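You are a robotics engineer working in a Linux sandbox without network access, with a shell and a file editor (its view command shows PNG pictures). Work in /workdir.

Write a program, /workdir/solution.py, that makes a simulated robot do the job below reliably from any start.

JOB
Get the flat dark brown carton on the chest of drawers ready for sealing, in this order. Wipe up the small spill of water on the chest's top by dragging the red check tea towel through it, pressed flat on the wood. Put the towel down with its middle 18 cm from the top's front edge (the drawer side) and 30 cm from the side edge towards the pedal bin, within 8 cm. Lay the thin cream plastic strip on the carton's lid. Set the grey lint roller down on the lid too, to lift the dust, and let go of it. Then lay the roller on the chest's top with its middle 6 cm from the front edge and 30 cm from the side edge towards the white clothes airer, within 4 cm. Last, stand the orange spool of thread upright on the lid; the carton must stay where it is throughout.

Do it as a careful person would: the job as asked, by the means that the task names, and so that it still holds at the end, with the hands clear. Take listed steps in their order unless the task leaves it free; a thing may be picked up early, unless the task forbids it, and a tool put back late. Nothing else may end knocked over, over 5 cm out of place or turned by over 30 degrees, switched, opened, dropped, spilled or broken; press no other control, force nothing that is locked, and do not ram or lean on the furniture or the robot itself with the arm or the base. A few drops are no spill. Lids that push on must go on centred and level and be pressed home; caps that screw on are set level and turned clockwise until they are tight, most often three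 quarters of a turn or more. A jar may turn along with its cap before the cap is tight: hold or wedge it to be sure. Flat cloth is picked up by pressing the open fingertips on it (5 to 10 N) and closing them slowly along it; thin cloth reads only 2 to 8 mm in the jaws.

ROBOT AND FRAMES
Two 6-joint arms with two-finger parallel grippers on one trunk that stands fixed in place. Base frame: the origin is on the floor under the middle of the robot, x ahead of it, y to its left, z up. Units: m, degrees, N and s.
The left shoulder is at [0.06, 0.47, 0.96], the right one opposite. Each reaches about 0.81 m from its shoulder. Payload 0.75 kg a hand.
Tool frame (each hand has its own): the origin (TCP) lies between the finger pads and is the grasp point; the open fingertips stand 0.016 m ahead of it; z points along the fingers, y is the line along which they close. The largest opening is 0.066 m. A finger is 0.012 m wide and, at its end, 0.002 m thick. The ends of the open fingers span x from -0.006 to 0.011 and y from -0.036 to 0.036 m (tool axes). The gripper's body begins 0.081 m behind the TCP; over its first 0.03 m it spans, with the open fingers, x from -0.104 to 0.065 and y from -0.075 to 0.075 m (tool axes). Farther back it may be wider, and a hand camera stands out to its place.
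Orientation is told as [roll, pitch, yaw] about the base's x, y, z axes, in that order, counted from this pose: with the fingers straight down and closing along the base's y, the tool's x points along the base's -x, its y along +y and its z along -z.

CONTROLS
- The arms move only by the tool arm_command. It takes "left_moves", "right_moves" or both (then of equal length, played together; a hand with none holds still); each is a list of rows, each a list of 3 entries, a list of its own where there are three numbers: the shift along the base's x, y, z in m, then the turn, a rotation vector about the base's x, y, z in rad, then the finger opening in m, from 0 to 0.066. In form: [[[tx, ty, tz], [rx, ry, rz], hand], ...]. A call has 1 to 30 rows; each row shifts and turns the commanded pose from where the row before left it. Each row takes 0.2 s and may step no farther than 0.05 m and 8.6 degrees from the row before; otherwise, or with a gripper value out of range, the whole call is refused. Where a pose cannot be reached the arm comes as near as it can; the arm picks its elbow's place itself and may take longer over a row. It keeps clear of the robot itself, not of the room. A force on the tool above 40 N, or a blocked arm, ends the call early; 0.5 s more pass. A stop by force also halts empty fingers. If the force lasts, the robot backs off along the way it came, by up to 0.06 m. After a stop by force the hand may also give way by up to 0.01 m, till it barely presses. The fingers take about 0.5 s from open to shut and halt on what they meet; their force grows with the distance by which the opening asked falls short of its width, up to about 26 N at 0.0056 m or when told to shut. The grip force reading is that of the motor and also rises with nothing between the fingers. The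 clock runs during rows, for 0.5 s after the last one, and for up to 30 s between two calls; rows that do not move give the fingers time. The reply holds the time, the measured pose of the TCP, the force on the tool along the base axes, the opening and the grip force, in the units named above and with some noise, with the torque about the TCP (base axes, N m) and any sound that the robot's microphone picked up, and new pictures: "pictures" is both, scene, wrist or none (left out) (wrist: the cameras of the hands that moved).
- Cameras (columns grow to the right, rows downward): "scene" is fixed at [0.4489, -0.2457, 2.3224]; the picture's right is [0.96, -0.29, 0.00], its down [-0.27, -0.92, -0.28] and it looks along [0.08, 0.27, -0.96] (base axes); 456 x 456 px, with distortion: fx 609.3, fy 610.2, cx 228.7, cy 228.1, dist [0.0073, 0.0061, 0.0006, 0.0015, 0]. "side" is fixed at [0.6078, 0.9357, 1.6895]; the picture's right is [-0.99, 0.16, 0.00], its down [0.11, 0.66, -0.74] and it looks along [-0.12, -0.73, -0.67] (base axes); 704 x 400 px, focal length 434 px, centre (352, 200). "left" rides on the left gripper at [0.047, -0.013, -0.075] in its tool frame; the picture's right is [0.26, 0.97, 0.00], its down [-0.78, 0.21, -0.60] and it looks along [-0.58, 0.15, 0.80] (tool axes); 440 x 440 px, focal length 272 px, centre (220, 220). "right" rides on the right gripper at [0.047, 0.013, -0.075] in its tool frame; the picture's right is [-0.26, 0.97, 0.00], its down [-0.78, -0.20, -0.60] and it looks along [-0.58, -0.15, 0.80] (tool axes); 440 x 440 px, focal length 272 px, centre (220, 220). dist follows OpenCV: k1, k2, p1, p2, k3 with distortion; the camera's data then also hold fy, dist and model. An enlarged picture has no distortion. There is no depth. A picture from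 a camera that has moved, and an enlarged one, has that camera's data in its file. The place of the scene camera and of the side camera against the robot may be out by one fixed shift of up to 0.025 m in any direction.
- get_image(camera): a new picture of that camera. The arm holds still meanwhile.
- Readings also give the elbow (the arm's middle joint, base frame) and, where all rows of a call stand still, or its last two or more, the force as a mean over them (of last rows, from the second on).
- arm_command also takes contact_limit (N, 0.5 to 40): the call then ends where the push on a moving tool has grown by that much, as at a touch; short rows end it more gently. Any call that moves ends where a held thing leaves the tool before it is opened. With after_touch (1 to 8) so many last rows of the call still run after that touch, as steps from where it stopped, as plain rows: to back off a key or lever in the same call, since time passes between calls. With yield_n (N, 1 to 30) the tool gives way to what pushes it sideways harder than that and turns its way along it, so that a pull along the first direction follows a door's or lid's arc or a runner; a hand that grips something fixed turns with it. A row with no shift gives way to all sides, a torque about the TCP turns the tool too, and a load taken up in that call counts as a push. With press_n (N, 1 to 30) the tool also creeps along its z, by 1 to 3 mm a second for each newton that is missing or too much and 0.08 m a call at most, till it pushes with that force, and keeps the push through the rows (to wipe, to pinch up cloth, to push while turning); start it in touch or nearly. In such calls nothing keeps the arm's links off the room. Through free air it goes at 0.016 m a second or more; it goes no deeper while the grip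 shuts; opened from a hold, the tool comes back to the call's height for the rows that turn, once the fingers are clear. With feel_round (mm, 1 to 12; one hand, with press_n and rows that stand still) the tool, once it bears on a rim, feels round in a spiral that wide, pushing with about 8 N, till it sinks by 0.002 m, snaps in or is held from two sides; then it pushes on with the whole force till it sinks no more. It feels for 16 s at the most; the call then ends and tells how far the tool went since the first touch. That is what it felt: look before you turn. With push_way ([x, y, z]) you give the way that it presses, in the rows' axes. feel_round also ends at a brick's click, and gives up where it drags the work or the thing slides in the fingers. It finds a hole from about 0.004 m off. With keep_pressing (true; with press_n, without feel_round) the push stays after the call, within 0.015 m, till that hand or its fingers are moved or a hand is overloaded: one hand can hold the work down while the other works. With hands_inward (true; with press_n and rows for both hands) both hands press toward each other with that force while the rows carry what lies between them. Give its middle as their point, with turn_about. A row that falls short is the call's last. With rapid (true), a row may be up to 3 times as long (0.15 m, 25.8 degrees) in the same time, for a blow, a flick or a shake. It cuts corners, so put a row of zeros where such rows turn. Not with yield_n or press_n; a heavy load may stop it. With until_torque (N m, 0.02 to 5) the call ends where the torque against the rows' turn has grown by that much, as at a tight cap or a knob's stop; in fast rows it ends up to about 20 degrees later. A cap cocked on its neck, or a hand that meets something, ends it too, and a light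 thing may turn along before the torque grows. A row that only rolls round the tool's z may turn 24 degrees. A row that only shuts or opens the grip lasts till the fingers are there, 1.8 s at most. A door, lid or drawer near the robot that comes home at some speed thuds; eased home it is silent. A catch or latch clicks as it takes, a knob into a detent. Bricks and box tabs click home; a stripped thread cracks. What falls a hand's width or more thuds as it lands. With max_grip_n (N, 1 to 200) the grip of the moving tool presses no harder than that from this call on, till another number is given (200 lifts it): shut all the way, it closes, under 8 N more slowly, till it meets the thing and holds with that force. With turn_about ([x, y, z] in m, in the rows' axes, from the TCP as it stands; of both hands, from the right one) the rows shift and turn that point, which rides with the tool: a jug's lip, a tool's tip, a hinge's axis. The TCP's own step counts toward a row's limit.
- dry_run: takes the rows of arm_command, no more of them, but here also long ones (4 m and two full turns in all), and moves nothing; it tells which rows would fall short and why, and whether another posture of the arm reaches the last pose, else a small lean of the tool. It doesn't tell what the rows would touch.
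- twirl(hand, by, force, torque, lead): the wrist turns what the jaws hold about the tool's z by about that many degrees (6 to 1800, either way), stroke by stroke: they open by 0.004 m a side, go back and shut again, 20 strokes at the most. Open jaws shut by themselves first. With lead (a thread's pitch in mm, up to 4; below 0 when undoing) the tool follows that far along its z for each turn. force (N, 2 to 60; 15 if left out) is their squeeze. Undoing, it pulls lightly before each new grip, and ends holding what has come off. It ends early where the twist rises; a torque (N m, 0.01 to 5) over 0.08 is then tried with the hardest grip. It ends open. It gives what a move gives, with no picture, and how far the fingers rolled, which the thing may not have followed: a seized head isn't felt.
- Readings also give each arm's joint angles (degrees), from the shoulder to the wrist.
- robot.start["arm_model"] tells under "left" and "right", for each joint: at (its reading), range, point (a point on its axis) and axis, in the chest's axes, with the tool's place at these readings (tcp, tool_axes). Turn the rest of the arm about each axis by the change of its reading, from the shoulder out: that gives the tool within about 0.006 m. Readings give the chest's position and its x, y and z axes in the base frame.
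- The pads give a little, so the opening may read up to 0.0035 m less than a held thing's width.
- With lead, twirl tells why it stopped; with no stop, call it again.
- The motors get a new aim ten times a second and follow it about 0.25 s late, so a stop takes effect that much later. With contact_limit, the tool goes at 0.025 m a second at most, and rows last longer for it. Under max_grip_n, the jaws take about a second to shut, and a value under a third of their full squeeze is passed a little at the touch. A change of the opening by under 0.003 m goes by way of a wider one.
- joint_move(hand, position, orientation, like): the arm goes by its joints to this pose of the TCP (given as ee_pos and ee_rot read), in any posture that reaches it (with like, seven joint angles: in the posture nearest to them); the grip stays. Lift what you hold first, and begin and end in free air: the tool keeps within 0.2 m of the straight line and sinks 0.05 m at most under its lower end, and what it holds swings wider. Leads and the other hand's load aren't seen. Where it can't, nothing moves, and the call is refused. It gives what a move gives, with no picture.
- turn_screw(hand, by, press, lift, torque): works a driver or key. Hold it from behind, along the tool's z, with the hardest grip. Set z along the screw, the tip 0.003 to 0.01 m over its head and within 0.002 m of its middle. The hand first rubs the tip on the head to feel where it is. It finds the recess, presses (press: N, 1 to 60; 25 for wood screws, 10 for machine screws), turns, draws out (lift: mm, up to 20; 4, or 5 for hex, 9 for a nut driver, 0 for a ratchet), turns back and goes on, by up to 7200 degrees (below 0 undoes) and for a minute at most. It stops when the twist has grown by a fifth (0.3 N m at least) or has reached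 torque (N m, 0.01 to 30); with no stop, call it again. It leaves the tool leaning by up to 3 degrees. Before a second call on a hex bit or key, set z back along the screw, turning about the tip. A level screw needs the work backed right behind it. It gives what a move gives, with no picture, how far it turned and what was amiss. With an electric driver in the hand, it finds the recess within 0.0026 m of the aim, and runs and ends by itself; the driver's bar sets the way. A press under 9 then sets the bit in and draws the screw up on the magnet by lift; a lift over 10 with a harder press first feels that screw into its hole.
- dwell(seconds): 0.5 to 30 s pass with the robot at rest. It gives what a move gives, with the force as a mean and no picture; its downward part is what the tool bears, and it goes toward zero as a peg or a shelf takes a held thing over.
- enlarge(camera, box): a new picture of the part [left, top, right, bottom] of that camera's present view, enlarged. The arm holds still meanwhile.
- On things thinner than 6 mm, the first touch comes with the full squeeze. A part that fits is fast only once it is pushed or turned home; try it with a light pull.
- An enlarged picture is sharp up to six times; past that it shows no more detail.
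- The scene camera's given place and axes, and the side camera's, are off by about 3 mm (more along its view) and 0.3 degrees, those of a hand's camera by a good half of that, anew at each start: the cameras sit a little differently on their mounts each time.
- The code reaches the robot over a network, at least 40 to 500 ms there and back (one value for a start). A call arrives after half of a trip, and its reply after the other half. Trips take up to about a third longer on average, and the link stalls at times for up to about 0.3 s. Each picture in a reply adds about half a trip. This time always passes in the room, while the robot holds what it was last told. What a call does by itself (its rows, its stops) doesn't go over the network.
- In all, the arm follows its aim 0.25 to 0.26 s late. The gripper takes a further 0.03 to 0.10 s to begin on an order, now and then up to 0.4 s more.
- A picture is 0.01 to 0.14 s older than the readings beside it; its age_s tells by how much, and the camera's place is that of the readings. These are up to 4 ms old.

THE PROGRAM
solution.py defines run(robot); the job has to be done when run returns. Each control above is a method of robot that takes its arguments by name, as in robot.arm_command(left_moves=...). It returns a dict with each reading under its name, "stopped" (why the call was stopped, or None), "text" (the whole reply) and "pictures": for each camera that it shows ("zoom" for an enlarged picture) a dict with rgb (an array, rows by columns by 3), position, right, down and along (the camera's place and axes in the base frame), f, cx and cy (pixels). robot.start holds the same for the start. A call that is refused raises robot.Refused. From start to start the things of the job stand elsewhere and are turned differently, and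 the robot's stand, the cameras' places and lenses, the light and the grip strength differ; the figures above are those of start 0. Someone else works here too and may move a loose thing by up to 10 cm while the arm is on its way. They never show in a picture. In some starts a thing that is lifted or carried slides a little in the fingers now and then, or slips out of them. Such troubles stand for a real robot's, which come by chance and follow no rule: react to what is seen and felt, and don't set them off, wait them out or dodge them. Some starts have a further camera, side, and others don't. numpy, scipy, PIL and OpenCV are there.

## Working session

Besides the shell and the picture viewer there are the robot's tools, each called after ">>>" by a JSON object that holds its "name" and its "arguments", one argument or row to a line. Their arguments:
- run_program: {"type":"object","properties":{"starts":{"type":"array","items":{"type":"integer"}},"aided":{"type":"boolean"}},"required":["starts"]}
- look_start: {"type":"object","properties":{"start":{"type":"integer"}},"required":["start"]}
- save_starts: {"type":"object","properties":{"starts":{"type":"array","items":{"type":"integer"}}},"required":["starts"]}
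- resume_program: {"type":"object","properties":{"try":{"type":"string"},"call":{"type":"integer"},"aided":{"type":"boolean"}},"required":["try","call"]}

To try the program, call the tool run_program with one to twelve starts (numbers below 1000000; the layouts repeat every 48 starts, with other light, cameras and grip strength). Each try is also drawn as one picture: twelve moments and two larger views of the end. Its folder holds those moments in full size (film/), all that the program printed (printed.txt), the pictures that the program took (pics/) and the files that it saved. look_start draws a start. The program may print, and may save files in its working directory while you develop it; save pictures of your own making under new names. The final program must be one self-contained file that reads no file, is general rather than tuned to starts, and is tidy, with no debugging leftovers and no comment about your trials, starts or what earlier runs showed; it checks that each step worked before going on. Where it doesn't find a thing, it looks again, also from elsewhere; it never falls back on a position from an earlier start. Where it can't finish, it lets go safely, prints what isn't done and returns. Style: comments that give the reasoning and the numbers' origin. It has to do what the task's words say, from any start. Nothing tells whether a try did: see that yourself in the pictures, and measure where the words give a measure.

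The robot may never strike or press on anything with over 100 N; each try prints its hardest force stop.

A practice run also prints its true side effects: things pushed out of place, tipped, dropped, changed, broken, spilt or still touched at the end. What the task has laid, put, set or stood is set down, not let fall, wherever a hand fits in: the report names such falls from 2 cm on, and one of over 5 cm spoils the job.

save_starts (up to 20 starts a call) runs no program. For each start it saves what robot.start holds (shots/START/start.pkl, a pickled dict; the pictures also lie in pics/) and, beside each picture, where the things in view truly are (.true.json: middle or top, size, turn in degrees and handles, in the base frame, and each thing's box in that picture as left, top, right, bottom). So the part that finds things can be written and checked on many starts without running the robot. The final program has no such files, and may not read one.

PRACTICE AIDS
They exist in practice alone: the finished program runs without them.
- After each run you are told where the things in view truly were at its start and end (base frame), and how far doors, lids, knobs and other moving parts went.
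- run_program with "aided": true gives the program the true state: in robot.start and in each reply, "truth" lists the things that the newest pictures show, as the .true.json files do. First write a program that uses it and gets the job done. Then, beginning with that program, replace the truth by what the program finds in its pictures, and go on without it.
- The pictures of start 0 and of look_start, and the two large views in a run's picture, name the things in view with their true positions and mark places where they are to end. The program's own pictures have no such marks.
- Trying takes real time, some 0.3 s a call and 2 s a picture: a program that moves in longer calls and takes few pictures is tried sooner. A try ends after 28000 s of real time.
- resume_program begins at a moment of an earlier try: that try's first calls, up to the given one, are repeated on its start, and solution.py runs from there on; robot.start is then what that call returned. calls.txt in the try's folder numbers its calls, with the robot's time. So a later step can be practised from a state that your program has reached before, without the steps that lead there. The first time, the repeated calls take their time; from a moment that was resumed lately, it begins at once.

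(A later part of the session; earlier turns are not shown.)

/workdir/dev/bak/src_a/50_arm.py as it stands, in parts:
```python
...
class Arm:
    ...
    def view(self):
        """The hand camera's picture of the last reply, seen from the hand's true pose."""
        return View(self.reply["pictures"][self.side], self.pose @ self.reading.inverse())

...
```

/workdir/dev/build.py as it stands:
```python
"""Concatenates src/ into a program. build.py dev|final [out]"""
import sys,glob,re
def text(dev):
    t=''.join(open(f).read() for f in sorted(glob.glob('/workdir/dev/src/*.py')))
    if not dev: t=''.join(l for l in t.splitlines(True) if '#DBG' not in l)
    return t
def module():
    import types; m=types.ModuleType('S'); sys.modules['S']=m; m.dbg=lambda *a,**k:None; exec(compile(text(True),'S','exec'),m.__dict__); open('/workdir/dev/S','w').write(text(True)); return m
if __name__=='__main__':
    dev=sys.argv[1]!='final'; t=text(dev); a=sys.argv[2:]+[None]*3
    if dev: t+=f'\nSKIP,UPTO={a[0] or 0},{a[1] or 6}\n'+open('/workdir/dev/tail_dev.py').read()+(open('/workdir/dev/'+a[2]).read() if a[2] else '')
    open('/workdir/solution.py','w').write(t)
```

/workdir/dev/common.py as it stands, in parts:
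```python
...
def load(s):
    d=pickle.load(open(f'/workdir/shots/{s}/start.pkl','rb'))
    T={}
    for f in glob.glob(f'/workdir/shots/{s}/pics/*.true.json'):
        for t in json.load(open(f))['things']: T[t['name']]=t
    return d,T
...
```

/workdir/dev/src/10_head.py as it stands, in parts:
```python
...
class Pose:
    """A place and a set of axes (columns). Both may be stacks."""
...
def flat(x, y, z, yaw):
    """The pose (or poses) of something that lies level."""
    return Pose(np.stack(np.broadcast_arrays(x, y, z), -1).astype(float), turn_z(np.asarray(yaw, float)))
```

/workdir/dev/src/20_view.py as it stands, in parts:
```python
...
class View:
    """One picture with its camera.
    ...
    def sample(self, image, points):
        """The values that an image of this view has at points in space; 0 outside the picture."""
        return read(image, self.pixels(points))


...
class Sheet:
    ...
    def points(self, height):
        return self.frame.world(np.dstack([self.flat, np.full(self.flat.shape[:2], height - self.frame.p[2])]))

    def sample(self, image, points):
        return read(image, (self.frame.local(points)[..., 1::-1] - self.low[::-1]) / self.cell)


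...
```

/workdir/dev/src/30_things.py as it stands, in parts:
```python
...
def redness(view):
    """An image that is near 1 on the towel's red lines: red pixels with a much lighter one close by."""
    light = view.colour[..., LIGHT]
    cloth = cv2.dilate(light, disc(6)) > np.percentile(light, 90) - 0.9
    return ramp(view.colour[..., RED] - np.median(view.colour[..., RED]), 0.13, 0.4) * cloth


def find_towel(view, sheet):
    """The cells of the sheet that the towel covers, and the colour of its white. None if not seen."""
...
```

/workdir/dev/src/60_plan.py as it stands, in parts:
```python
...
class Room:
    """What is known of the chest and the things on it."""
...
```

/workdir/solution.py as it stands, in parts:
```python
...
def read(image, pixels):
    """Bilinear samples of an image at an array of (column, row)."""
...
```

```bash
cd /workdir/dev; python build.py dev && python -c "import ast;ast.parse(open('/workdir/solution.py').read())"
```

```text
(no output)
```

>>> {"name": "run_program", "arguments": {
  "starts": [156,161,158,155,151,169,144,147,149,163,172,177],
  "aided": true
}}

```text
start 156: the program ran to its end; ended at 374 s after 268 calls; force stops 0; side effects: none; picture: runs/030_start156/film.png
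truly, at the start (base frame, m): red check tea towel middle [0.632, 0.252, 0.951]; chest of drawers top top [0.573, 0.15, 0.95], turned -90.0 degrees; plastic strip middle [0.373, -0.061, 0.956], turned 95.0 degrees; brown carton middle [0.582, -0.144, 0.987], turned 0.0 degrees; lint roller middle [0.42, 0.375, 0.976], turned 96.0 degrees; thread spool middle [0.363, -0.211, 0.971], turned -49.0 degrees; top chest drawer middle [0.506, 0.15, 0.81], slid to 0.0 (shut 0.0, open 0.343)
truly, at the end (base frame, m): red check tea towel middle [0.556, 0.245, 0.956]; chest of drawers top top [0.573, 0.15, 0.95], turned -90.0 degrees; plastic strip middle [0.615, -0.113, 1.031], turned 31.0 degrees; brown carton middle [0.582, -0.144, 0.987], turned 0.0 degrees; lint roller middle [0.404, 0.027, 0.976], turned 60.0 degrees; thread spool middle [0.482, -0.172, 1.046], turned -33.0 degrees
truly, parts that move: top chest drawer slides from 0 (shut) to 343 (open) mm: 0 at the start, 0 to 0 on the way, 0 at the end; second chest drawer slides from 0 (shut) to 343 (open) mm: 0 at the start, 0 to 0 on the way, 0 at the end
Looking again: the strip is not in the hand.
Looking again: the roller is not in the hand.
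All done.

start 161: the program ran to its end; ended at 259 s after 205 calls; force stops 0; side effects: none; picture: runs/030_start161/film.png
truly, at the start (base frame, m): red check tea towel middle [0.682, 0.252, 0.951]; chest of drawers top top [0.623, 0.15, 0.95], turned -90.0 degrees; plastic strip middle [0.439, -0.06, 0.956], turned -93.0 degrees; brown carton middle [0.65, -0.11, 0.987], turned 180.0 degrees; lint roller middle [0.45, 0.382, 0.976], turned 112.0 degrees; thread spool middle [0.439, -0.195, 0.971], turned -79.0 degrees
truly, at the end (base frame, m): red check tea towel middle [0.614, 0.252, 0.953]; chest of drawers top top [0.623, 0.15, 0.95], turned -90.0 degrees; plastic strip middle [0.543, -0.097, 1.031], turned -45.0 degrees; brown carton middle [0.65, -0.11, 0.987], turned 180.0 degrees; lint roller middle [0.436, 0.057, 0.976], turned 0.0 degrees; thread spool middle [0.507, -0.155, 1.046], turned -49.0 degrees
truly, parts that move: top chest drawer slides from 0 (shut) to 343 (open) mm: 0 at the start, 0 to 0 on the way, 0 at the end; second chest drawer slides from 0 (shut) to 343 (open) mm: 0 at the start, 0 to 0 on the way, 0 at the end
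All done.

start 158: the program ran to its end; ended at 253 s after 175 calls; force stops 0; side effects: none; picture: runs/030_start158/film.png
truly, at the start (base frame, m): red check tea towel middle [0.682, 0.252, 0.951]; chest of drawers top top [0.623, 0.15, 0.95], turned -90.0 degrees; plastic strip middle [0.409, -0.045, 0.956], turned 91.0 degrees; brown carton middle [0.65, -0.11, 0.987], turned 180.0 degrees; lint roller middle [0.472, 0.374, 0.976], turned 86.0 degrees; thread spool middle [0.43, -0.209, 0.971], turned -124.0 degrees; top chest drawer middle [0.556, 0.15, 0.81], slid to 0.0 (shut 0.0, open 0.343)
truly, at the end (base frame, m): red check tea towel middle [0.637, 0.265, 0.951]; chest of drawers top top [0.623, 0.15, 0.95], turned -90.0 degrees; plastic strip middle [0.629, -0.128, 1.031], turned 45.0 degrees; brown carton middle [0.65, -0.11, 0.987], turned -180.0 degrees; lint roller middle [0.446, 0.055, 0.976], turned 80.0 degrees; thread spool middle [0.525, -0.137, 1.046], turned -109.0 degrees
truly, parts that move: top chest drawer slides from 0 (shut) to 343 (open) mm: 0 at the start, 0 to 0 on the way, 0 at the end; second chest drawer slides from 0 (shut) to 343 (open) mm: 0 at the start, 0 to 0 on the way, 0 at the end
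All done.

start 155: the program ran to its end; ended at 387 s after 233 calls; force stops 0; side effects: none; picture: runs/030_start155/film.png
truly, at the start (base frame, m): red check tea towel middle [0.682, 0.152, 0.951]; chest of drawers top top [0.623, 0.05, 0.95], turned -90.0 degrees; plastic strip middle [0.42, -0.09, 0.956], turned -79.0 degrees; brown carton middle [0.649, -0.223, 0.987], turned 176.0 degrees; lint roller middle [0.447, 0.23, 0.976], turned -94.0 degrees; thread spool middle [0.426, -0.331, 0.971], turned 37.0 degrees
truly, at the end (base frame, m): red check tea towel middle [0.604, 0.147, 0.955]; chest of drawers top top [0.623, 0.05, 0.95], turned -90.0 degrees; plastic strip middle [0.579, -0.156, 1.031], turned 176.0 degrees; brown carton middle [0.649, -0.223, 0.987], turned 176.0 degrees; lint roller middle [0.445, -0.047, 0.976], turned -9.0 degrees; thread spool middle [0.53, -0.246, 1.046], turned 18.0 degrees
truly, parts that move: top chest drawer slides from 0 (shut) to 343 (open) mm: 0 at the start, 0 to 0 on the way, 0 at the end; second chest drawer slides from 0 (shut) to 343 (open) mm: 0 at the start, 0 to 0 on the way, 0 at the end
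All done.

start 151: the program ran to its end; ended at 293 s after 218 calls; force stops 0; side effects: none; picture: runs/030_start151/film.png
truly, at the start (base frame, m): red check tea towel middle [0.682, 0.152, 0.951]; chest of drawers top top [0.623, 0.05, 0.95], turned -90.0 degrees; plastic strip middle [0.411, -0.15, 0.956], turned -85.0 degrees; brown carton middle [0.65, -0.21, 0.987], turned 180.0 degrees; lint roller middle [0.434, 0.271, 0.976], turned 100.0 degrees; thread spool middle [0.431, -0.269, 0.971], turned -102.0 degrees
truly, at the end (base frame, m): red check tea towel middle [0.61, 0.15, 0.954]; chest of drawers top top [0.623, 0.05, 0.95], turned -90.0 degrees; plastic strip middle [0.647, -0.226, 1.031], turned -136.0 degrees; brown carton middle [0.65, -0.21, 0.987], turned 180.0 degrees; lint roller middle [0.447, -0.056, 0.976], turned 71.0 degrees; thread spool middle [0.529, -0.237, 1.046], turned -87.0 degrees
truly, parts that move: top chest drawer slides from 0 (shut) to 343 (open) mm: 0 at the start, 0 to 0 on the way, 0 at the end; second chest drawer slides from 0 (shut) to 343 (open) mm: 0 at the start, 0 to 0 on the way, 0 at the end
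All done.

start 169: the program ran to its end; ended at 355 s after 217 calls; force stops 0; side effects: none; picture: runs/030_start169/film.png
truly, at the start (base frame, m): red check tea towel middle [0.682, 0.152, 0.951]; chest of drawers top top [0.623, 0.05, 0.95], turned -90.0 degrees; plastic strip middle [0.425, -0.19, 0.956], turned 90.0 degrees; brown carton middle [0.65, -0.246, 0.987], turned 167.0 degrees; lint roller middle [0.461, 0.276, 0.976], turned 105.0 degrees; thread spool middle [0.412, -0.331, 0.971], turned 108.0 degrees
truly, at the end (base frame, m): red check tea towel middle [0.608, 0.148, 0.953]; chest of drawers top top [0.623, 0.05, 0.95], turned -90.0 degrees; plastic strip middle [0.647, -0.264, 1.031], turned 32.0 degrees; brown carton middle [0.65, -0.246, 0.987], turned 167.0 degrees; lint roller middle [0.452, -0.05, 0.976], turned 1.0 degrees; thread spool middle [0.526, -0.251, 1.046], turned 115.0 degrees
truly, parts that move: top chest drawer slides from 0 (shut) to 343 (open) mm: 0 at the start, 0 to 0 on the way, 0 at the end; second chest drawer slides from 0 (shut) to 343 (open) mm: 0 at the start, 0 to 0 on the way, 0 at the end
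All done.

start 144: the program ran to its end; ended at 219 s after 175 calls; force stops 0; side effects: none; picture: runs/030_start144/film.png
truly, at the start (base frame, m): red check tea towel middle [0.632, 0.302, 0.951]; chest of drawers top top [0.573, 0.2, 0.95], turned -90.0 degrees; plastic strip middle [0.394, 0.015, 0.956], turned 86.0 degrees; brown carton middle [0.6, -0.06, 0.987], turned 180.0 degrees; lint roller middle [0.369, 0.486, 0.976], turned -91.0 degrees; thread spool middle [0.364, -0.156, 0.971], turned -64.0 degrees; top chest drawer middle [0.506, 0.2, 0.81], slid to 0.0 (shut 0.0, open 0.343)
truly, at the end (base frame, m): red check tea towel middle [0.571, 0.307, 0.953]; chest of drawers top top [0.573, 0.2, 0.95], turned -90.0 degrees; plastic strip middle [0.603, -0.046, 1.031], turned 135.0 degrees; brown carton middle [0.6, -0.06, 0.987], turned 180.0 degrees; lint roller middle [0.401, 0.096, 0.976], turned 70.0 degrees; thread spool middle [0.477, -0.092, 1.046], turned -32.0 degrees
truly, parts that move: top chest drawer slides from 0 (shut) to 343 (open) mm: 0 at the start, 0 to 0 on the way, 0 at the end; second chest drawer slides from 0 (shut) to 343 (open) mm: 0 at the start, 0 to 0 on the way, 0 at the end
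All done.

start 147: the program ran to its end; ended at 223 s after 168 calls; force stops 0; side effects: none; picture: runs/030_start147/film.png
truly, at the start (base frame, m): red check tea towel middle [0.582, -0.148, 0.951]; chest of drawers top top [0.523, -0.25, 0.95], turned -90.0 degrees; plastic strip middle [0.325, -0.49, 0.956], turned 90.0 degrees; brown carton middle [0.55, -0.51, 0.987], turned -180.0 degrees; lint roller middle [0.352, 0.024, 0.976], turned -81.0 degrees; thread spool middle [0.327, -0.633, 0.971], turned 23.0 degrees; top chest drawer middle [0.456, -0.25, 0.81], slid to 0.0 (shut 0.0, open 0.343)
truly, at the end (base frame, m): red check tea towel middle [0.515, -0.14, 0.954]; chest of drawers top top [0.523, -0.25, 0.95], turned -90.0 degrees; plastic strip middle [0.554, -0.52, 1.031], turned 46.0 degrees; brown carton middle [0.549, -0.509, 0.987], turned 180.0 degrees; lint roller middle [0.348, -0.358, 0.976], turned 40.0 degrees; thread spool middle [0.487, -0.502, 1.046], turned -22.0 degrees
truly, parts that move: top chest drawer slides from 0 (shut) to 343 (open) mm: 0 at the start, 0 to 0 on the way, 0 at the end; second chest drawer slides from 0 (shut) to 343 (open) mm: 0 at the start, 0 to 0 on the way, 0 at the end
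All done.

start 149: the program ran to its end; ended at 302 s after 176 calls; force stops 0; side effects: none; picture: runs/030_start149/film.png
truly, at the start (base frame, m): red check tea towel middle [0.582, 0.352, 0.951]; chest of drawers top top [0.523, 0.25, 0.95], turned -90.0 degrees; plastic strip middle [0.321, 0.074, 0.956], turned 97.0 degrees; brown carton middle [0.55, -0.01, 0.987], turned 180.0 degrees; lint roller middle [0.343, 0.569, 0.976], turned 97.0 degrees; thread spool middle [0.33, -0.128, 0.971], turned 80.0 degrees; top chest drawer middle [0.456, 0.25, 0.81], slid to 0.0 (shut 0.0, open 0.343)
truly, at the end (base frame, m): red check tea towel middle [0.531, 0.361, 0.951]; chest of drawers top top [0.523, 0.25, 0.95], turned -90.0 degrees; plastic strip middle [0.51, 0.0, 1.031], turned 135.0 degrees; brown carton middle [0.55, -0.01, 0.987], turned -180.0 degrees; lint roller middle [0.347, 0.16, 0.976], turned -2.0 degrees; thread spool middle [0.412, -0.059, 1.046], turned 79.0 degrees
truly, parts that move: top chest drawer slides from 0 (shut) to 343 (open) mm: 0 at the start, 0 to 0 on the way, 0 at the end; second chest drawer slides from 0 (shut) to 343 (open) mm: 0 at the start, 0 to 0 on the way, 0 at the end
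All done.

start 163: the program ran to its end; ended at 214 s after 178 calls; force stops 0; side effects: none; picture: runs/030_start163/film.png
truly, at the start (base frame, m): red check tea towel middle [0.632, 0.302, 0.951]; chest of drawers top top [0.573, 0.2, 0.95], turned -90.0 degrees; plastic strip middle [0.375, -0.04, 0.956], turned 90.0 degrees; brown carton middle [0.591, -0.041, 0.987], turned -177.0 degrees; lint roller middle [0.388, 0.442, 0.976], turned -90.0 degrees; thread spool middle [0.365, -0.175, 0.971], turned -95.0 degrees; top chest drawer middle [0.506, 0.2, 0.81], slid to 0.0 (shut 0.0, open 0.343)
truly, at the end (base frame, m): red check tea towel middle [0.565, 0.311, 0.954]; chest of drawers top top [0.573, 0.2, 0.95], turned -90.0 degrees; plastic strip middle [0.54, -0.075, 1.031], turned 32.0 degrees; brown carton middle [0.591, -0.041, 0.987], turned -177.0 degrees; lint roller middle [0.406, 0.107, 0.976], turned 0.0 degrees; thread spool middle [0.451, -0.044, 1.046], turned -104.0 degrees
truly, parts that move: top chest drawer slides from 0 (shut) to 343 (open) mm: 0 at the start, 0 to 0 on the way, 0 at the end; second chest drawer slides from 0 (shut) to 343 (open) mm: 0 at the start, 0 to 0 on the way, 0 at the end
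All done.

start 172: the program ran to its end; ended at 186 s after 107 calls; force stops 0; side effects: none; picture: runs/030_start172/film.png
truly, at the start (base frame, m): red check tea towel middle [0.632, 0.302, 0.951]; chest of drawers top top [0.573, 0.2, 0.95], turned -90.0 degrees; plastic strip middle [0.375, -0.04, 0.956], turned 90.0 degrees; brown carton middle [0.6, -0.06, 0.987], turned 180.0 degrees; lint roller middle [0.383, 0.465, 0.976], turned 78.0 degrees; thread spool middle [0.365, -0.158, 0.971], turned -82.0 degrees; top chest drawer middle [0.506, 0.2, 0.81], slid to 0.0 (shut 0.0, open 0.343)
truly, at the end (base frame, m): red check tea towel middle [0.546, 0.27, 0.958]; chest of drawers top top [0.573, 0.2, 0.95], turned -90.0 degrees; plastic strip middle [0.375, -0.04, 0.956], turned 90.0 degrees; brown carton middle [0.6, -0.06, 0.987], turned 180.0 degrees; lint roller middle [0.383, 0.465, 0.976], turned 78.0 degrees; thread spool middle [0.365, -0.158, 0.971], turned -82.0 degrees
truly, parts that move: top chest drawer slides from 0 (shut) to 343 (open) mm: 0 at the start, 0 to 0 on the way, 0 at the end; second chest drawer slides from 0 (shut) to 343 (open) mm: 0 at the start, 0 to 0 on the way, 0 at the end
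Looking again: the towel has been moved.
Looking again: the towel has been moved.
Stopped: the chest with the towel and the carton is not to be seen. Not done: put the towel in its place; lay the strip on the lid; set the roller on the lid; lay the roller in its place; stand the spool on the lid.

start 177: the program ran to its end; ended at 316 s after 201 calls; force stops 0; side effects: none; picture: runs/030_start177/film.png
truly, at the start (base frame, m): red check tea towel middle [0.632, 0.202, 0.951]; chest of drawers top top [0.573, 0.1, 0.95], turned -90.0 degrees; plastic strip middle [0.379, -0.135, 0.956], turned 87.0 degrees; brown carton middle [0.602, -0.185, 0.987], turned -177.0 degrees; lint roller middle [0.395, 0.419, 0.976], turned 105.0 degrees; thread spool middle [0.385, -0.276, 0.971], turned 159.0 degrees; top chest drawer middle [0.506, 0.1, 0.81], slid to 0.0 (shut 0.0, open 0.343)
truly, at the end (base frame, m): red check tea towel middle [0.587, 0.211, 0.951]; chest of drawers top top [0.573, 0.1, 0.95], turned -90.0 degrees; plastic strip middle [0.587, -0.198, 1.031], turned 48.0 degrees; brown carton middle [0.602, -0.184, 0.987], turned -177.0 degrees; lint roller middle [0.404, -0.003, 0.976], turned 70.0 degrees; thread spool middle [0.495, -0.202, 1.046], turned 169.0 degrees
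truly, parts that move: top chest drawer slides from 0 (shut) to 343 (open) mm: 0 at the start, 0 to 0 on the way, 0 at the end; second chest drawer slides from 0 (shut) to 343 (open) mm: 0 at the start, 0 to 0 on the way, 0 at the end
All done.
```

```bash
cd /workdir/dev; cut -c1-200 /workdir/runs/030_start172/log.txt | grep -v "  sight" | tail -75; ls /workdir/runs/030_start172 /workdir/runs/030_start172/pics | tail -40
```

```text
 40  64.0     mv l 11 [145 321 22] e[3 -4 -1] 0.3d F [16, -1, 12] g 0.0025 r0.453 5   
 41  65.4     mv l 3 [141 342 22] e[-2 -3 -0] 0.7d F [6, -4, 10] g 0.0025 r0.453 5   
 42  67.2     mv l 5 [142 309 22] e[-1 14 0] 0.5d F [15, 5, 13] g 0.0021 r0.450 5   
 43  68.7     mv l 3 [141 317 22] e[-1 -14 0] 0.9d F [0, -4, 6] g 0.0021 r0.450 5   
 44  71.3     mv l 9 [221 326 23] e[-4 6 1] 1.2d F [-15, -2, 10] g 0.0021 r0.484 5   
 45  72.3     mv l 1 [222 325 24] e[0 -0 -12] 1.0d F [-15, -3, -2] g 0.0021 r0.488    
 46  74.3     mv l 4 [222 326 24]  F [-10, 0, 3] g 0.0446 r0.488    
 47  75.6     mv l 2 [222 326 42] e[-0 0 -12] 1.3d F [-12, -1, -6] g 0.0448 r0.500    
 48  77.8     mv l 6 [180 323 178] e[8 -0 -9] 1.4d F [1, 0, -8] g 0.0448 r0.546    
 49  82.7     mv l 18 [-254 -13 213] e[-3 -6 13] 1.6d F [4, -14, 8] g 0.0658 r0.491    
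 51  82.7   find roller 0.00/0.89 err[-2 9 -1] 0deg tilt0
 52  82.7   find spool 0.00/0.91 err[-1 -0 0] tilt0
 53  82.7   find strip 0.00/0.96 err[-1 3 0] -0deg tilt0
 53  82.7 survey towel [277 199] true [263 213 4]y t carton err[1 3 0] -0deg tilt0 [250 -260 37]y180.0 t0 | strip [25 -240 6]y90.0 t0 | roller [33 265 26]y78.0 t0 | spool [15 -358 21]y-82.0 t0 real154
 53  82.7 left 0.023752566 0.0 0.0
 53  82.7 done wipe up the spill
 53  82.7 drag left [253 166]y-10t25r0.50 [183 67]y-10t20r0.49
 54  89.3     mv l 15 [174 183 181] e[-5 3 4] 0.6d F [-16, 2, -10] g 0.061 r0.521    
 55  91.5     mv l 7 [238 171 58] e[2 2 5] 0.4d F [1, -2, 6] g 0.061 r0.505    
 57  93.2     mv l 2 [250 169 31] e[-3 3 -6] 0.7d F [-17, 4, -3] g 0.061 r0.508    
 58  94.2     mv l 1 [253 167 35] e[-0 1 -2] 0.1d F [-17, 4, -4] g 0.061 r0.510    
 59  95.7     mv l 3 [256 165 27] e[3 -1 9] 0.8d F [2, 1, 6] g 0.061 r0.508    
 60  98.2     mv l 5 [258 164 24]  F [2, -1, 8] g 0.0632 r0.505 7   
 61 101.0     mv l 12 [259 161 24]  F [-5, 2, 0] g 0.0355 r0.503 7   STOP stopped in row 5 (left hand): the held thing left the tool; the commanded pose is now the measured one
 61 101.0   pinch 0.0355
 62 104.4     mv l 13 [191 73 24] e[9 5 0] 2.3d F [16, -2, 10] g 0.0077 r0.489 5   
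 63 105.6     mv l 1 [183 70 24] e[-9 -3 -11] 2.2d F [-11, 5, 0] g 0.0038 r0.490    
 64 108.6     mv l 4 [183 69 25]  F [2, 1, 2] g 0.045 r0.491    
 65 109.8     mv l 2 [182 69 44] e[-0 0 -11] 1.2d F [-3, 2, -7] g 0.045 r0.503    
 66 111.9     mv l 6 [142 72 183] e[8 -4 -4] 0.6d F [2, 0, -7] g 0.045 r0.551    
 67 115.8     mv l 13 [-255 -12 217] e[-4 -4 17] 1.8d F [2, -11, 7] g 0.0658 r0.493    
 69 115.8   find roller 0.00/0.90 err[-2 8 -1] 0deg tilt0
 70 115.8   find spool 0.00/0.92 err[-1 -0 0] tilt0
 71 115.8   find strip 0.00/0.96 err[-1 3 0] 0deg tilt0
 71 115.8 survey towel [225 212] true [207 129 5]y t carton err[1 3 0] -0deg tilt0 [250 -260 37]y180.0 t0 | strip [25 -240 6]y90.0 t0 | roller [33 265 26]y78.0 t0 | spool [15 -358 21]y-82.0 t0 real212
 71 115.8 again put the towel in its place
 71 115.8 drag left [218 172]y-20t20r0.49 [197 61]y-20t25r0.48
 72 122.6     mv l 14 [159 200 182] e[-4 8 5] 0.5d F [-14, 1, -7] g 0.06 r0.527    
 73 124.6     mv l 6 [205 176 58] e[0 -1 3] 0.7d F [2, 0, 6] g 0.06 r0.493    
 74 124.6 HITCH the towel has been moved
 75 127.0     mv l 5 [166 190 165] e[6 -3 -22] 2.6d F [2, -2, -7] g 0.06 r0.529    
 76 130.6     mv l 14 [-253 -12 215] e[-2 -4 15] 1.9d F [3, -14, 8] g 0.0641 r0.491    
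 78 130.6   find roller 0.00/0.90 err[-2 10 -1] 0deg tilt0
 79 130.6   find spool 0.00/0.91 err[-1 -0 0] tilt0
 80 130.6   find strip 0.00/0.96 err[-1 2 0] 0deg tilt0
 80 130.6 survey towel [225 211] true [207 129 5]y t carton err[1 3 0] -0deg tilt0 [250 -260 37]y180.0 t0 | strip [25 -240 6]y90.0 t0 | roller [33 265 26]y78.0 t0 | spool [15 -358 21]y-82.0 t0 real233
 80 130.6 again put the towel in its place
 80 130.6 drag left [218 172]y-20t20r0.49 [197 61]y-20t25r0.48
 81 137.6     mv l 14 [158 197 180] e[-6 5 3] 0.2d F [-16, 1, -8] g 0.0602 r0.525    
 82 139.6     mv l 6 [206 180 59] e[1 3 4] 0.8d F [3, 1, 6] g 0.0602 r0.493    
 83 139.6 HITCH the towel has been moved
 84 142.0     mv l 5 [168 190 163] e[7 -6 -24] 2.4d F [1, -1, -7] g 0.0602 r0.528    
 85 143.1     mv l 1 [162 197 188] e[1 2 1] 0.4d F [1, -1, -7] g 0.0602 r0.532    
 86 146.8     mv l 14 [-255 -10 216] e[-4 -3 16] 1.9d F [2, -13, 9] g 0.0642 r0.491    
 88 146.8   find roller 0.00/0.90 err[-2 8 -1] 0deg tilt0
 89 146.8   find spool 0.00/0.91 err[-1 -0 0] tilt0
 90 146.8   find strip 0.00/0.97 err[-1 2 0] 0deg tilt0
 90 146.8 survey towel [224 212] true [207 129 5]y t carton err[1 3 0] -0deg tilt0 [250 -260 37]y180.0 t0 | strip [25 -240 6]y90.0 t0 | roller [33 265 26]y78.0 t0 | spool [15 -358 21]y-82.0 t0 real259
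 90 146.8 again put the towel in its place
 90 146.8 drag left [218 172]y-20t20r0.49 [198 60]y-20t25r0.49
 91 153.9     mv l 14 [161 198 178] e[-3 6 1] 0.4d F [-6, -1, -1] g 0.0601 r0.525    
 92 155.9     mv l 6 [204 179 60] e[-1 2 6] 0.6d F [2, 0, 7] g 0.0601 r0.493    
 94 157.6     mv l 2 [216 172 31] e[-2 1 -6] 0.8d F [-16, 3, -4] g 0.0601 r0.496    
 95 158.7     mv l 1 [219 171 33] e[1 -1 -4] 0.4d F [-14, 3, -4] g 0.0601 r0.498    
 96 159.9     mv l 2 [221 170 27] e[3 -1 8] 0.9d F [2, 0, 6] g 0.0601 r0.493    
 97 161.7     mv l 5 [222 170 24]  F [12, -1, 16] g 0.0598 r0.490 7   
 98 171.8     mv l 12 [223 168 24]  F [10, -2, 12] g 0.0023 r0.489 7   
 98 171.8   pinch 0.0023
 99 175.0     mv l 12 [199 69 24] e[1 9 0] 0.9d F [-3, 5, 10] g 0.0023 r0.487 5   
100 176.1     mv l 1 [195 67 24] e[-4 -2 -12] 1.1d F [-12, 6, -2] g 0.0023 r0.488    
101 177.7     mv l 4 [194 66 24]  F [-3, 3, 4] g 0.0445 r0.488    
102 178.9     mv l 2 [194 64 43] e[0 -2 -11] 1.1d F [-8, 4, -6] g 0.0446 r0.501    
103 181.0     mv l 6 [147 81 181] e[8 -3 -6] 1.0d F [2, -1, -8] g 0.0446 r0.539    
104 184.5     mv l 13 [-253 -12 218] e[-2 -5 18] 1.5d F [2, -13, 10] g 0.065 r0.494    
107 184.5 end real371 cpu14
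061_zoom.json
061_zoom.png
065_scene.json
065_scene.png
080_scene.json
080_scene.png
081_zoom.json
081_zoom.png
082_zoom.json
082_zoom.png
083_zoom.json
083_zoom.png
087_scene.json
087_scene.png
090_scene.json
090_scene.png
091_zoom.json
091_zoom.png
092_zoom.json
092_zoom.png
093_zoom.json
093_zoom.png
097_scene.json
097_scene.png
101_scene.json
101_scene.png
102_zoom.json
102_zoom.png
103_zoom.json
103_zoom.png
104_zoom.json
104_zoom.png
108_scene.json
108_scene.png
122_scene.json
122_scene.png
123_scene.json
123_scene.png
124_scene.json
124_scene.png
```

View /workdir/runs/030_start172/film.png

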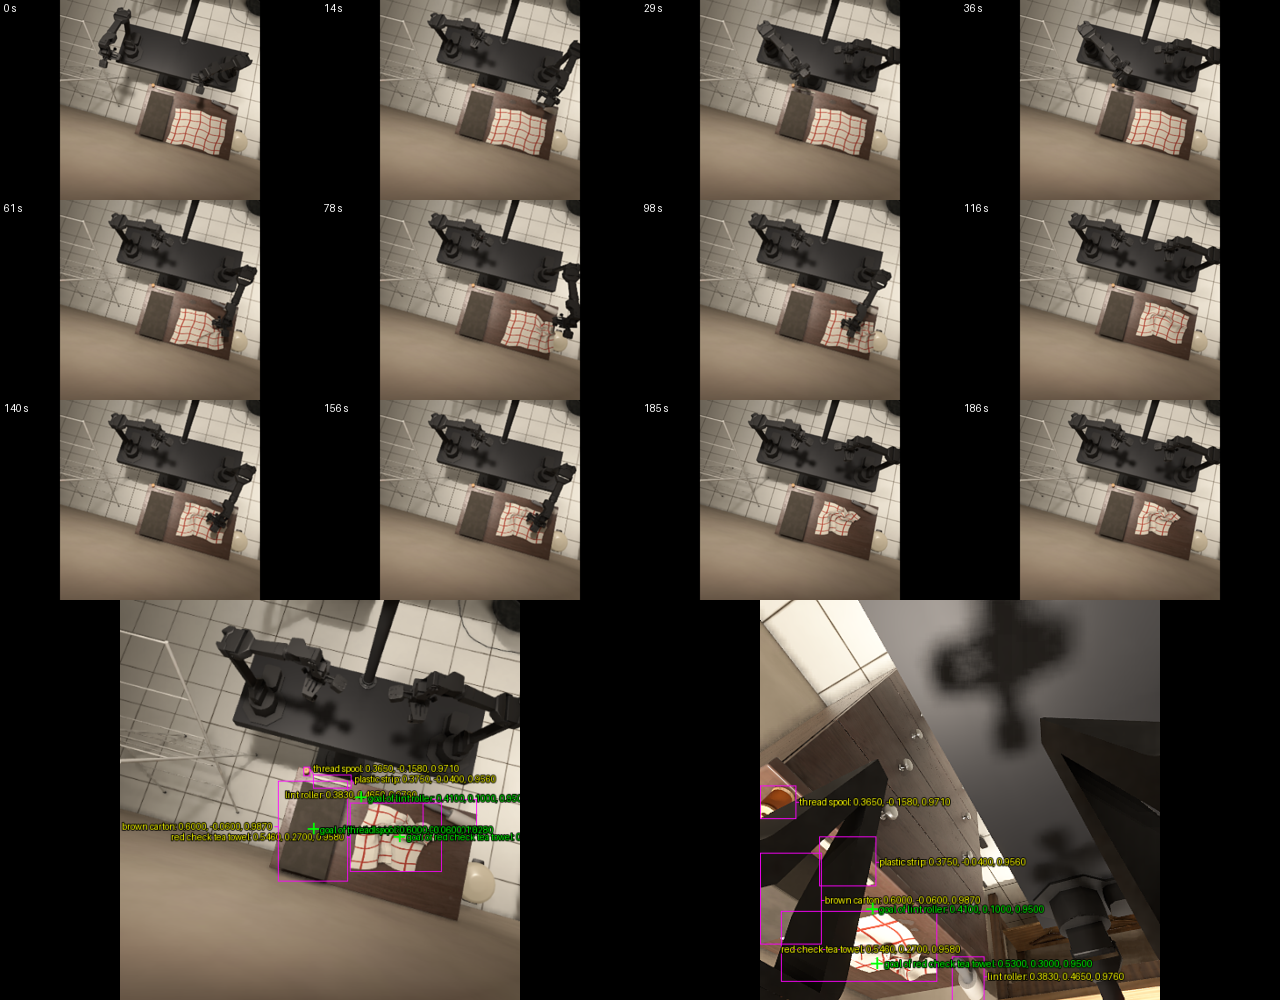

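```bash
cd /workdir/dev; cat data.py; cat common.py | head -40; cat > v_towel.py <<'EOF'
"""v_towel.py RUN...: towel masks at each survey"""
import sys,pickle,numpy as np,cv2,build
S=build.module()
def surveys(run):
    log=pickle.load(open(f'/workdir/runs/{run}/log.pkl','rb')); scene=None; out=[]; chest=None
    for name,n,T,r in log:
        if name=='get_image' and 'scene' in r['pictures']: scene=r['pictures']['scene']
        if name=='survey': chest=r; out.append((n,T,scene,r))
    out.append((n,T,scene,chest))
    return out
if __name__=='__main__':
  rows=[]
  for run in sys.argv[1:]:
    for n,T,pic,r in surveys(run):
        room=S.Room(S.Pose(*r['chest'])); view=S.View(pic,S.flat(*r['move'],0)); sh=room.sheet
        rgb=view.sample(pic['rgb'].astype(np.float32),sh.points(S.TOP)).astype(np.uint8)
        red=view.sample(S.redness(view),sh.points(S.TOP+.002))
        t=S.find_towel(view,sh); m=rgb.copy()
        if t is not None: cv2.drawContours(m,cv2.findContours(np.uint8(t[0]),cv2.RETR_LIST,cv2.CHAIN_APPROX_NONE)[0],-1,(0,255,0),1)
        rows.append(np.hstack([m,np.dstack([np.uint8(red*255)]*3),np.dstack([np.uint8(red>.5)*255]*3)]))
  cv2.imwrite('/workdir/v/t.png',np.vstack(rows[1:6]+rows[-1:])[...,::-1])
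EOF
python v_towel.py 030_start172
```

```text
from common import *; import sys,build; S=build.module()
K={k.name:k for k in(S.STRIP,S.ROLLER,S.SPOOL)}; N={'strip':'plastic strip','roller':'lint roller','spool':'thread spool'}
def logs(*pats):
    for p in pats:
        for f in sorted(glob.glob(f'/workdir/runs/{p}*/log.pkl')): yield f.split('/')[3],pickle.load(open(f,'rb'))
def surveys(log):
    "(call, truth, scene picture, zooms, survey info)"
    sc=None; z=[]
    for name,n,T,r in log:
        if name=='get_image' and 'scene' in r['pictures']: sc=r['pictures']['scene']; z=[]
        elif name=='enlarge': z.append(r['pictures']['zoom'])
        elif name=='survey': yield n,T,sc,z,r
import pickle, json, glob, os, numpy as np, cv2
from PIL import Image
def load(s):
    d=pickle.load(open(f'/workdir/shots/{s}/start.pkl','rb'))
    T={}
    for f in glob.glob(f'/workdir/shots/{s}/pics/*.true.json'):
        for t in json.load(open(f))['things']: T[t['name']]=t
    return d,T
def starts(): return sorted(int(x) for x in os.listdir('/workdir/shots'))
def sheet(ims,cols,path,labels=None):
    h=max(i.shape[0] for i in ims); w=max(i.shape[1] for i in ims)
    rows=(len(ims)+cols-1)//cols
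    S=np.zeros((rows*h,cols*w,3),np.uint8)
    for k,i in enumerate(ims):
        if i.ndim==2: i=np.dstack([i]*3)
        i=np.ascontiguousarray(i).astype(np.uint8).copy()
        if labels: cv2.putText(i,str(labels[k]),(4,16),0,0.55,(0,255,255),2)
        S[k//cols*h:k//cols*h+i.shape[0],k%cols*w:k%cols*w+i.shape[1]]=i
    Image.fromarray(S).save(path)
def proj(p,P):
    P=np.asarray(P,float); d=P-p['position']
    z=d@p['along']; x=d@p['right']/z; y=d@p['down']/z
    if 'dist' in p and p['dist'] is not None:
        k1,k2,p1,p2,k3=p['dist']; r2=x*x+y*y; k=1+k1*r2+k2*r2**2+k3*r2**3
        x,y=x*k+2*p1*x*y+p2*(r2+2*x*x), y*k+p1*(r2+2*y*y)+2*p2*x*y
    return np.stack([p['f']*x+p['cx'],p.get('fy',p['f'])*y+p['cy']],-1)
def rect(p,x0,x1,y0,y1,z,res):
    xs=np.arange(x1,x0,-res); ys=np.arange(y1,y0,-res)
    X,Y=np.meshgrid(xs,ys,indexing='ij')
    uv=proj(p,np.dstack([X,Y,np.full_like(X,z)])).astype(np.float32)-0.5
    return cv2.remap(p['rgb'],uv[...,0],uv[...,1],cv2.INTER_CUBIC)
```

View /workdir/v/t.png

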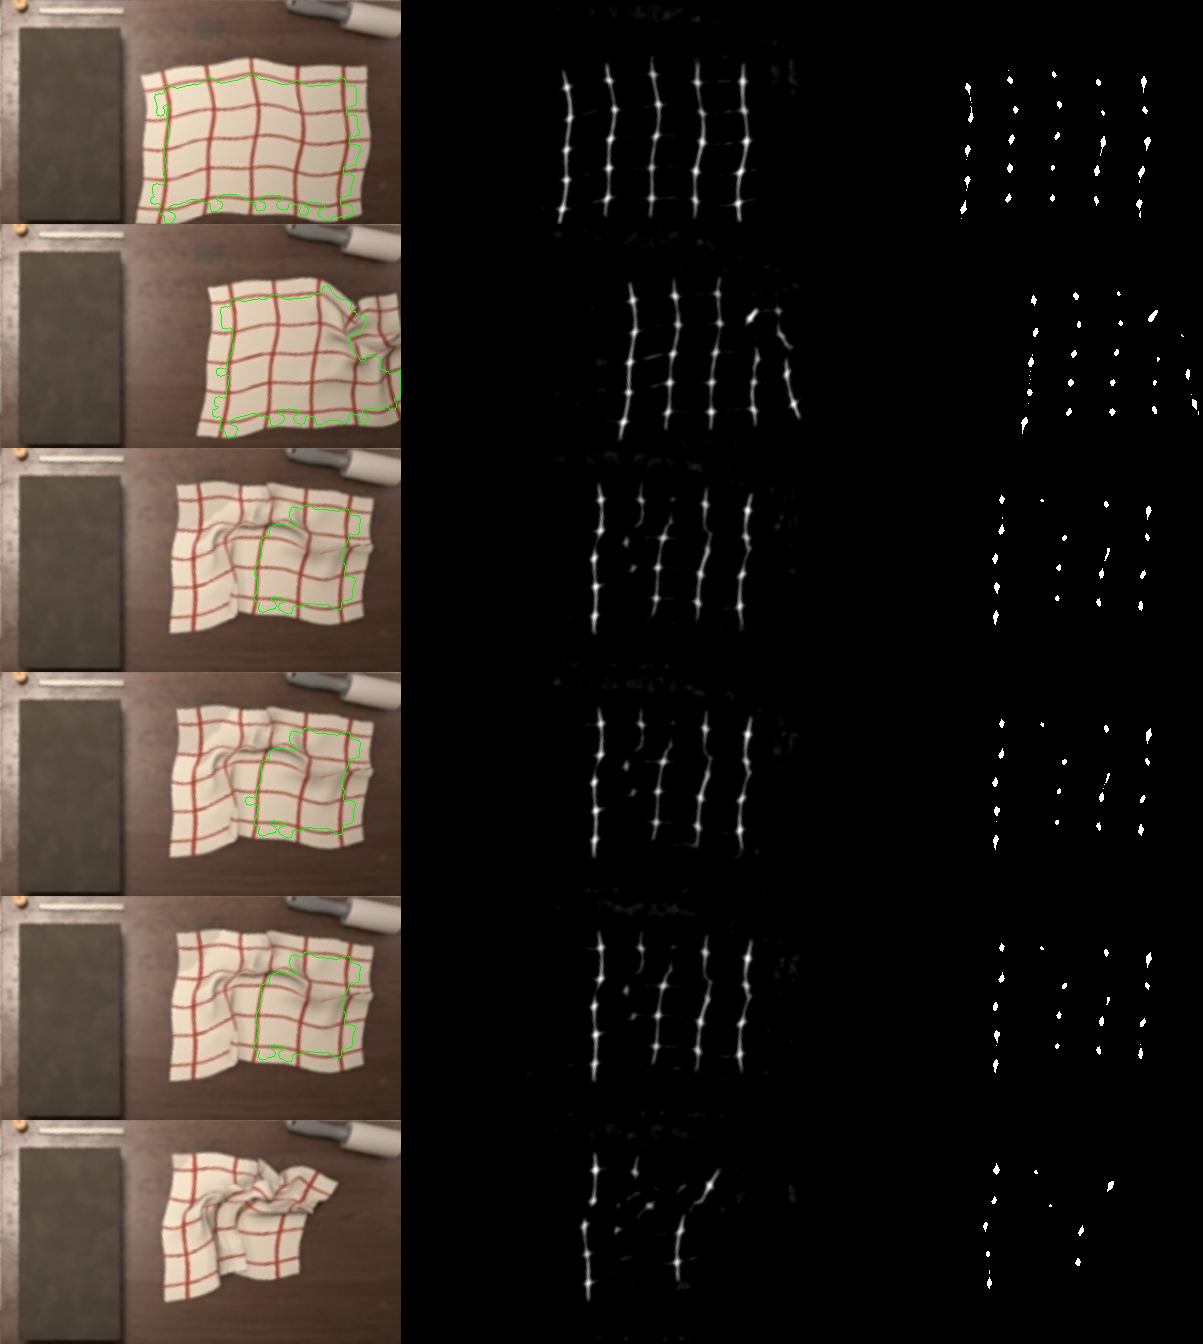

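>>> {"name": "save_starts", "arguments": {
  "starts": [172,192,193,194,195,196,197,198,199,200,201,202,203,204,205,206,207,208,209,210]
}}

```text
shots/172: start.pkl, pics/000_scene.true.json, pics/000_right.true.json, pics/000_left.true.json, pics/000_side.true.json
shots/192: start.pkl, pics/000_scene.true.json, pics/000_right.true.json, pics/000_left.true.json, pics/000_side.true.json
shots/193: start.pkl, pics/000_scene.true.json, pics/000_right.true.json, pics/000_left.true.json, pics/000_side.true.json
shots/194: start.pkl, pics/000_scene.true.json, pics/000_right.true.json, pics/000_left.true.json, pics/000_side.true.json
shots/195: start.pkl, pics/000_scene.true.json, pics/000_right.true.json, pics/000_left.true.json, pics/000_side.true.json
shots/196: start.pkl, pics/000_scene.true.json, pics/000_right.true.json, pics/000_left.true.json, pics/000_side.true.json
shots/197: start.pkl, pics/000_scene.true.json, pics/000_right.true.json, pics/000_left.true.json, pics/000_side.true.json
shots/198: start.pkl, pics/000_scene.true.json, pics/000_right.true.json, pics/000_left.true.json, pics/000_side.true.json
shots/199: start.pkl, pics/000_scene.true.json, pics/000_right.true.json, pics/000_left.true.json, pics/000_side.true.json
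shots/200: start.pkl, pics/000_scene.true.json, pics/000_right.true.json, pics/000_left.true.json, pics/000_side.true.json
shots/201: start.pkl, pics/000_scene.true.json, pics/000_right.true.json, pics/000_left.true.json, pics/000_side.true.json
shots/202: start.pkl, pics/000_scene.true.json, pics/000_right.true.json, pics/000_left.true.json, pics/000_side.true.json
shots/203: start.pkl, pics/000_scene.true.json, pics/000_right.true.json, pics/000_left.true.json, pics/000_side.true.json
shots/204: start.pkl, pics/000_scene.true.json, pics/000_right.true.json, pics/000_left.true.json, pics/000_side.true.json
shots/205: start.pkl, pics/000_scene.true.json, pics/000_right.true.json, pics/000_left.true.json, pics/000_side.true.json
shots/206: start.pkl, pics/000_scene.true.json, pics/000_right.true.json, pics/000_left.true.json, pics/000_side.true.json
shots/207: start.pkl, pics/000_scene.true.json, pics/000_right.true.json, pics/000_left.true.json, pics/000_side.true.json
shots/208: start.pkl, pics/000_scene.true.json, pics/000_right.true.json, pics/000_left.true.json, pics/000_side.true.json
shots/209: start.pkl, pics/000_scene.true.json, pics/000_right.true.json, pics/000_left.true.json, pics/000_side.true.json
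shots/210: start.pkl, pics/000_scene.true.json, pics/000_right.true.json, pics/000_left.true.json, pics/000_side.true.json
```

```bash
cd /workdir; ls shots | wc -l; du -sh shots; cat dev/t_spill.py; cat dev/t_things.py; ls runs/*/log.pkl | wc -l; cat shots/0/pics/000_scene.true.json | head -c 1500
```

```text
56
203M	shots
from common import *; import build,time,sys; S=build.module()
sh=pickle.load(open('shifts.pkl','rb')); ims=[]; L=[]
K={'plastic strip':S.STRIP,'lint roller':S.ROLLER,'thread spool':S.SPOOL}
for s in (range(36) if len(sys.argv)<2 else map(int,sys.argv[1:])):
    d,T=load(s); O=np.array(T['chest of drawers top']['top'])-[0.223,0,0]
    v=S.View(d['pictures']['scene'],S.Pose(sh[s],np.eye(3))); room=S.Room(S.flat(*O,0))
    e=S.Eyes(None,None); e.room=room; e.scene=v
    room.towel,e.white=S.find_towel(v,room.sheet)
    c=T['brown carton']; room.carton=S.flat(*c['centre'],c['yaw'])
    for n,k in K.items():
        if n in T: room.things[k]=k.resting(0,*T[n]['centre'][:2],0.95,T[n]['yaw'])
    # hide the arms: dark and colourless
    w=e.wet(v); lab=S.ndimage.label(w>w.max()/2)[0]; patch=lab==lab.flat[np.argmax(w)]
    w2=w*~S.grow(patch,15)
    print(s,(room.sheet.flat[patch].mean(0)*1000).round(),patch.sum(),round(float(w.max()),3),'second',round(float(w2.max()),3),(room.sheet.flat.reshape(-1,2)[w2.argmax()]*1000).round())
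    p=dict(d['pictures']['scene']); p['position']=p['position']+sh[s]
    rgb=rect(p,O[0],O[0]+0.2,O[1]-0.4,O[1]+0.4,0.95,0.002)[:100,:400]
    g=np.dstack([np.clip(w[:100,:400][::-1,::-1]/w.max()*255,0,255)]*3)
    ims.append(np.vstack([np.clip(rgb*1.3,0,255),g])); L.append(s)
sheet(ims[:24],4,'../v/t.png',L)
from common import *; import build,time,sys; S=build.module()
sh=pickle.load(open('shifts.pkl','rb')); ims=[]; L=[]
for s in (range(36) if len(sys.argv)<2 else map(int,sys.argv[1:])):
    d,T=load(s); t=time.time(); O=np.array(T['chest of drawers top']['top'])-[0.223,0,0]
    v=S.View(d['pictures']['scene'],S.Pose(sh[s],np.eye(3))); ch=S.flat(*O,0)
    sheet_=S.Sheet(ch,(0,-0.4),(0.446,0.4),0.002)
    tw,white=S.find_towel(v,sheet_); c=sheet_.flat[tw].mean(0)
    out=f'{s:2d} tw {((c+O[:2]-T["red check tea towel"]["centre"][:2])*1000).round()} {tw.sum()*4e-6:.3f}'
    pl=S.Sheet(ch,(0,-0.4),(0.446,0.4),0.008).points(0.95).reshape(-1,3)
    res={}
    def rep(k,n,p,sc):
        global out
        res[k]=p
        if p is None: out+=f' | {k.name} none'; return
        if n in T:
            e=(p.p-T[n]['centre'])*1000; a=(p.yaw-T[n]['yaw']+90)%180-90
            out+=f' | {k.name[:3]} {sc:.2f} {e[0]:5.1f} {e[1]:5.1f}'+(f' {a:4.1f}' if k is not S.SPOOL else ' up' if p.R[2,0]>.7 else ' LIE')
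    car,sc=S.search(v,S.BOX,white,pl); rep(S.BOX,'brown carton',car,sc)
    pl=S.Sheet(ch,(0,-0.4),(0.446,0.4),0.004).points(0.95).reshape(-1,3)
    on=np.all(np.abs(car.local(pl)[:,:2])<S.CARTON[:2]/2,1); vis=v.sample(S.covers(v,car.world(S.box(*S.CARTON))),pl+[0,0,0.02])<0.5
    pl=np.vstack([pl[vis&~on],pl[on]+[0,0,0.075]])
    pl=pl[sheet_.sample(tw,pl)<0.5]
    for k,n in((S.ROLLER,'lint roller'),(S.STRIP,'plastic strip'),(S.SPOOL,'thread spool')): rep(k,n,*S.search(v,k,white,pl))
    print(out,round(time.time()-t,1))
    im=cv2.resize(d['pictures']['scene']['rgb'],None,fx=1,fy=1).copy()
    for k,p in res.items():
        if p is None: continue
        for part in k.parts: cv2.polylines(im,[np.round(v.pixels(S.outline(p.world(part.corners),v.camera.p,80)[0])).astype(np.int32)],True,(0,255,0),1)
    e=tw&~S.ndimage.binary_erosion(tw); q=np.round(v.pixels(sheet_.points(0.952)[e])).astype(int).clip(0,455); im[q[:,1],q[:,0]]=(0,0,255)
    ims.append(im); L.append(s)
sheet(ims[:12],4,'../v/t.png',L)
52
{"time_s": 0.0, "things": [{"name": "red check tea towel", "centre": [0.632, 0.302, 0.951], "corners": [[0.482, 0.523, 0.951], [0.502, 0.079, 0.951], [0.794, 0.069, 0.951], [0.774, 0.513, 0.951]], "top_z": 0.953, "box": [156, 72, 335, 262]}, {"name": "chest of drawers top", "top": [0.573, 0.2, 0.95], "size": [0.788, 0.438], "yaw": -90.0}, {"name": "plastic strip", "centre": [0.394, 0.015, 0.956], "size": [0.17, 0.014, 0.012], "yaw": 86.0, "tilt": 0, "foot_top_z": [0.95, 0.962], "box": [166, 266, 186, 340]}, {"name": "brown carton", "centre": [0.6, -0.06, 0.987], "size": [0.36, 0.19, 0.075], "yaw": 180.0, "tilt": 0, "foot_top_z": [0.95, 1.025], "box": [183, 239, 370, 373]}, {"name": "lint roller", "centre": [0.369, 0.486, 0.976], "size": [0.217, 0.051, 0.051], "yaw": -91.0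, "tilt": 0, "foot_top_z": [0.95, 1.001], "handles": [[0.37, 0.542, 0.976]], "box": [100, 78, 135, 164]}, {"name": "thread spool", "centre": [0.364, -0.156, 0.971], "size": [0.028, 0.028, 0.043], "yaw": -64.0, "tilt": 0, "foot_top_z": [0.95, 0.993], "box": [176, 374, 191, 388]}, {"name": "top chest drawer", "centre": [0.506, 0.2, 0.81], "handles": [[0.336, 0.401, 0.831], [0.336, -0.001, 0.831]], "moves": "slides", "axis": [-1.0, 0.0, 0.0], "now": 0.0, "shut_open": [0.0, 0.343]}]}
```

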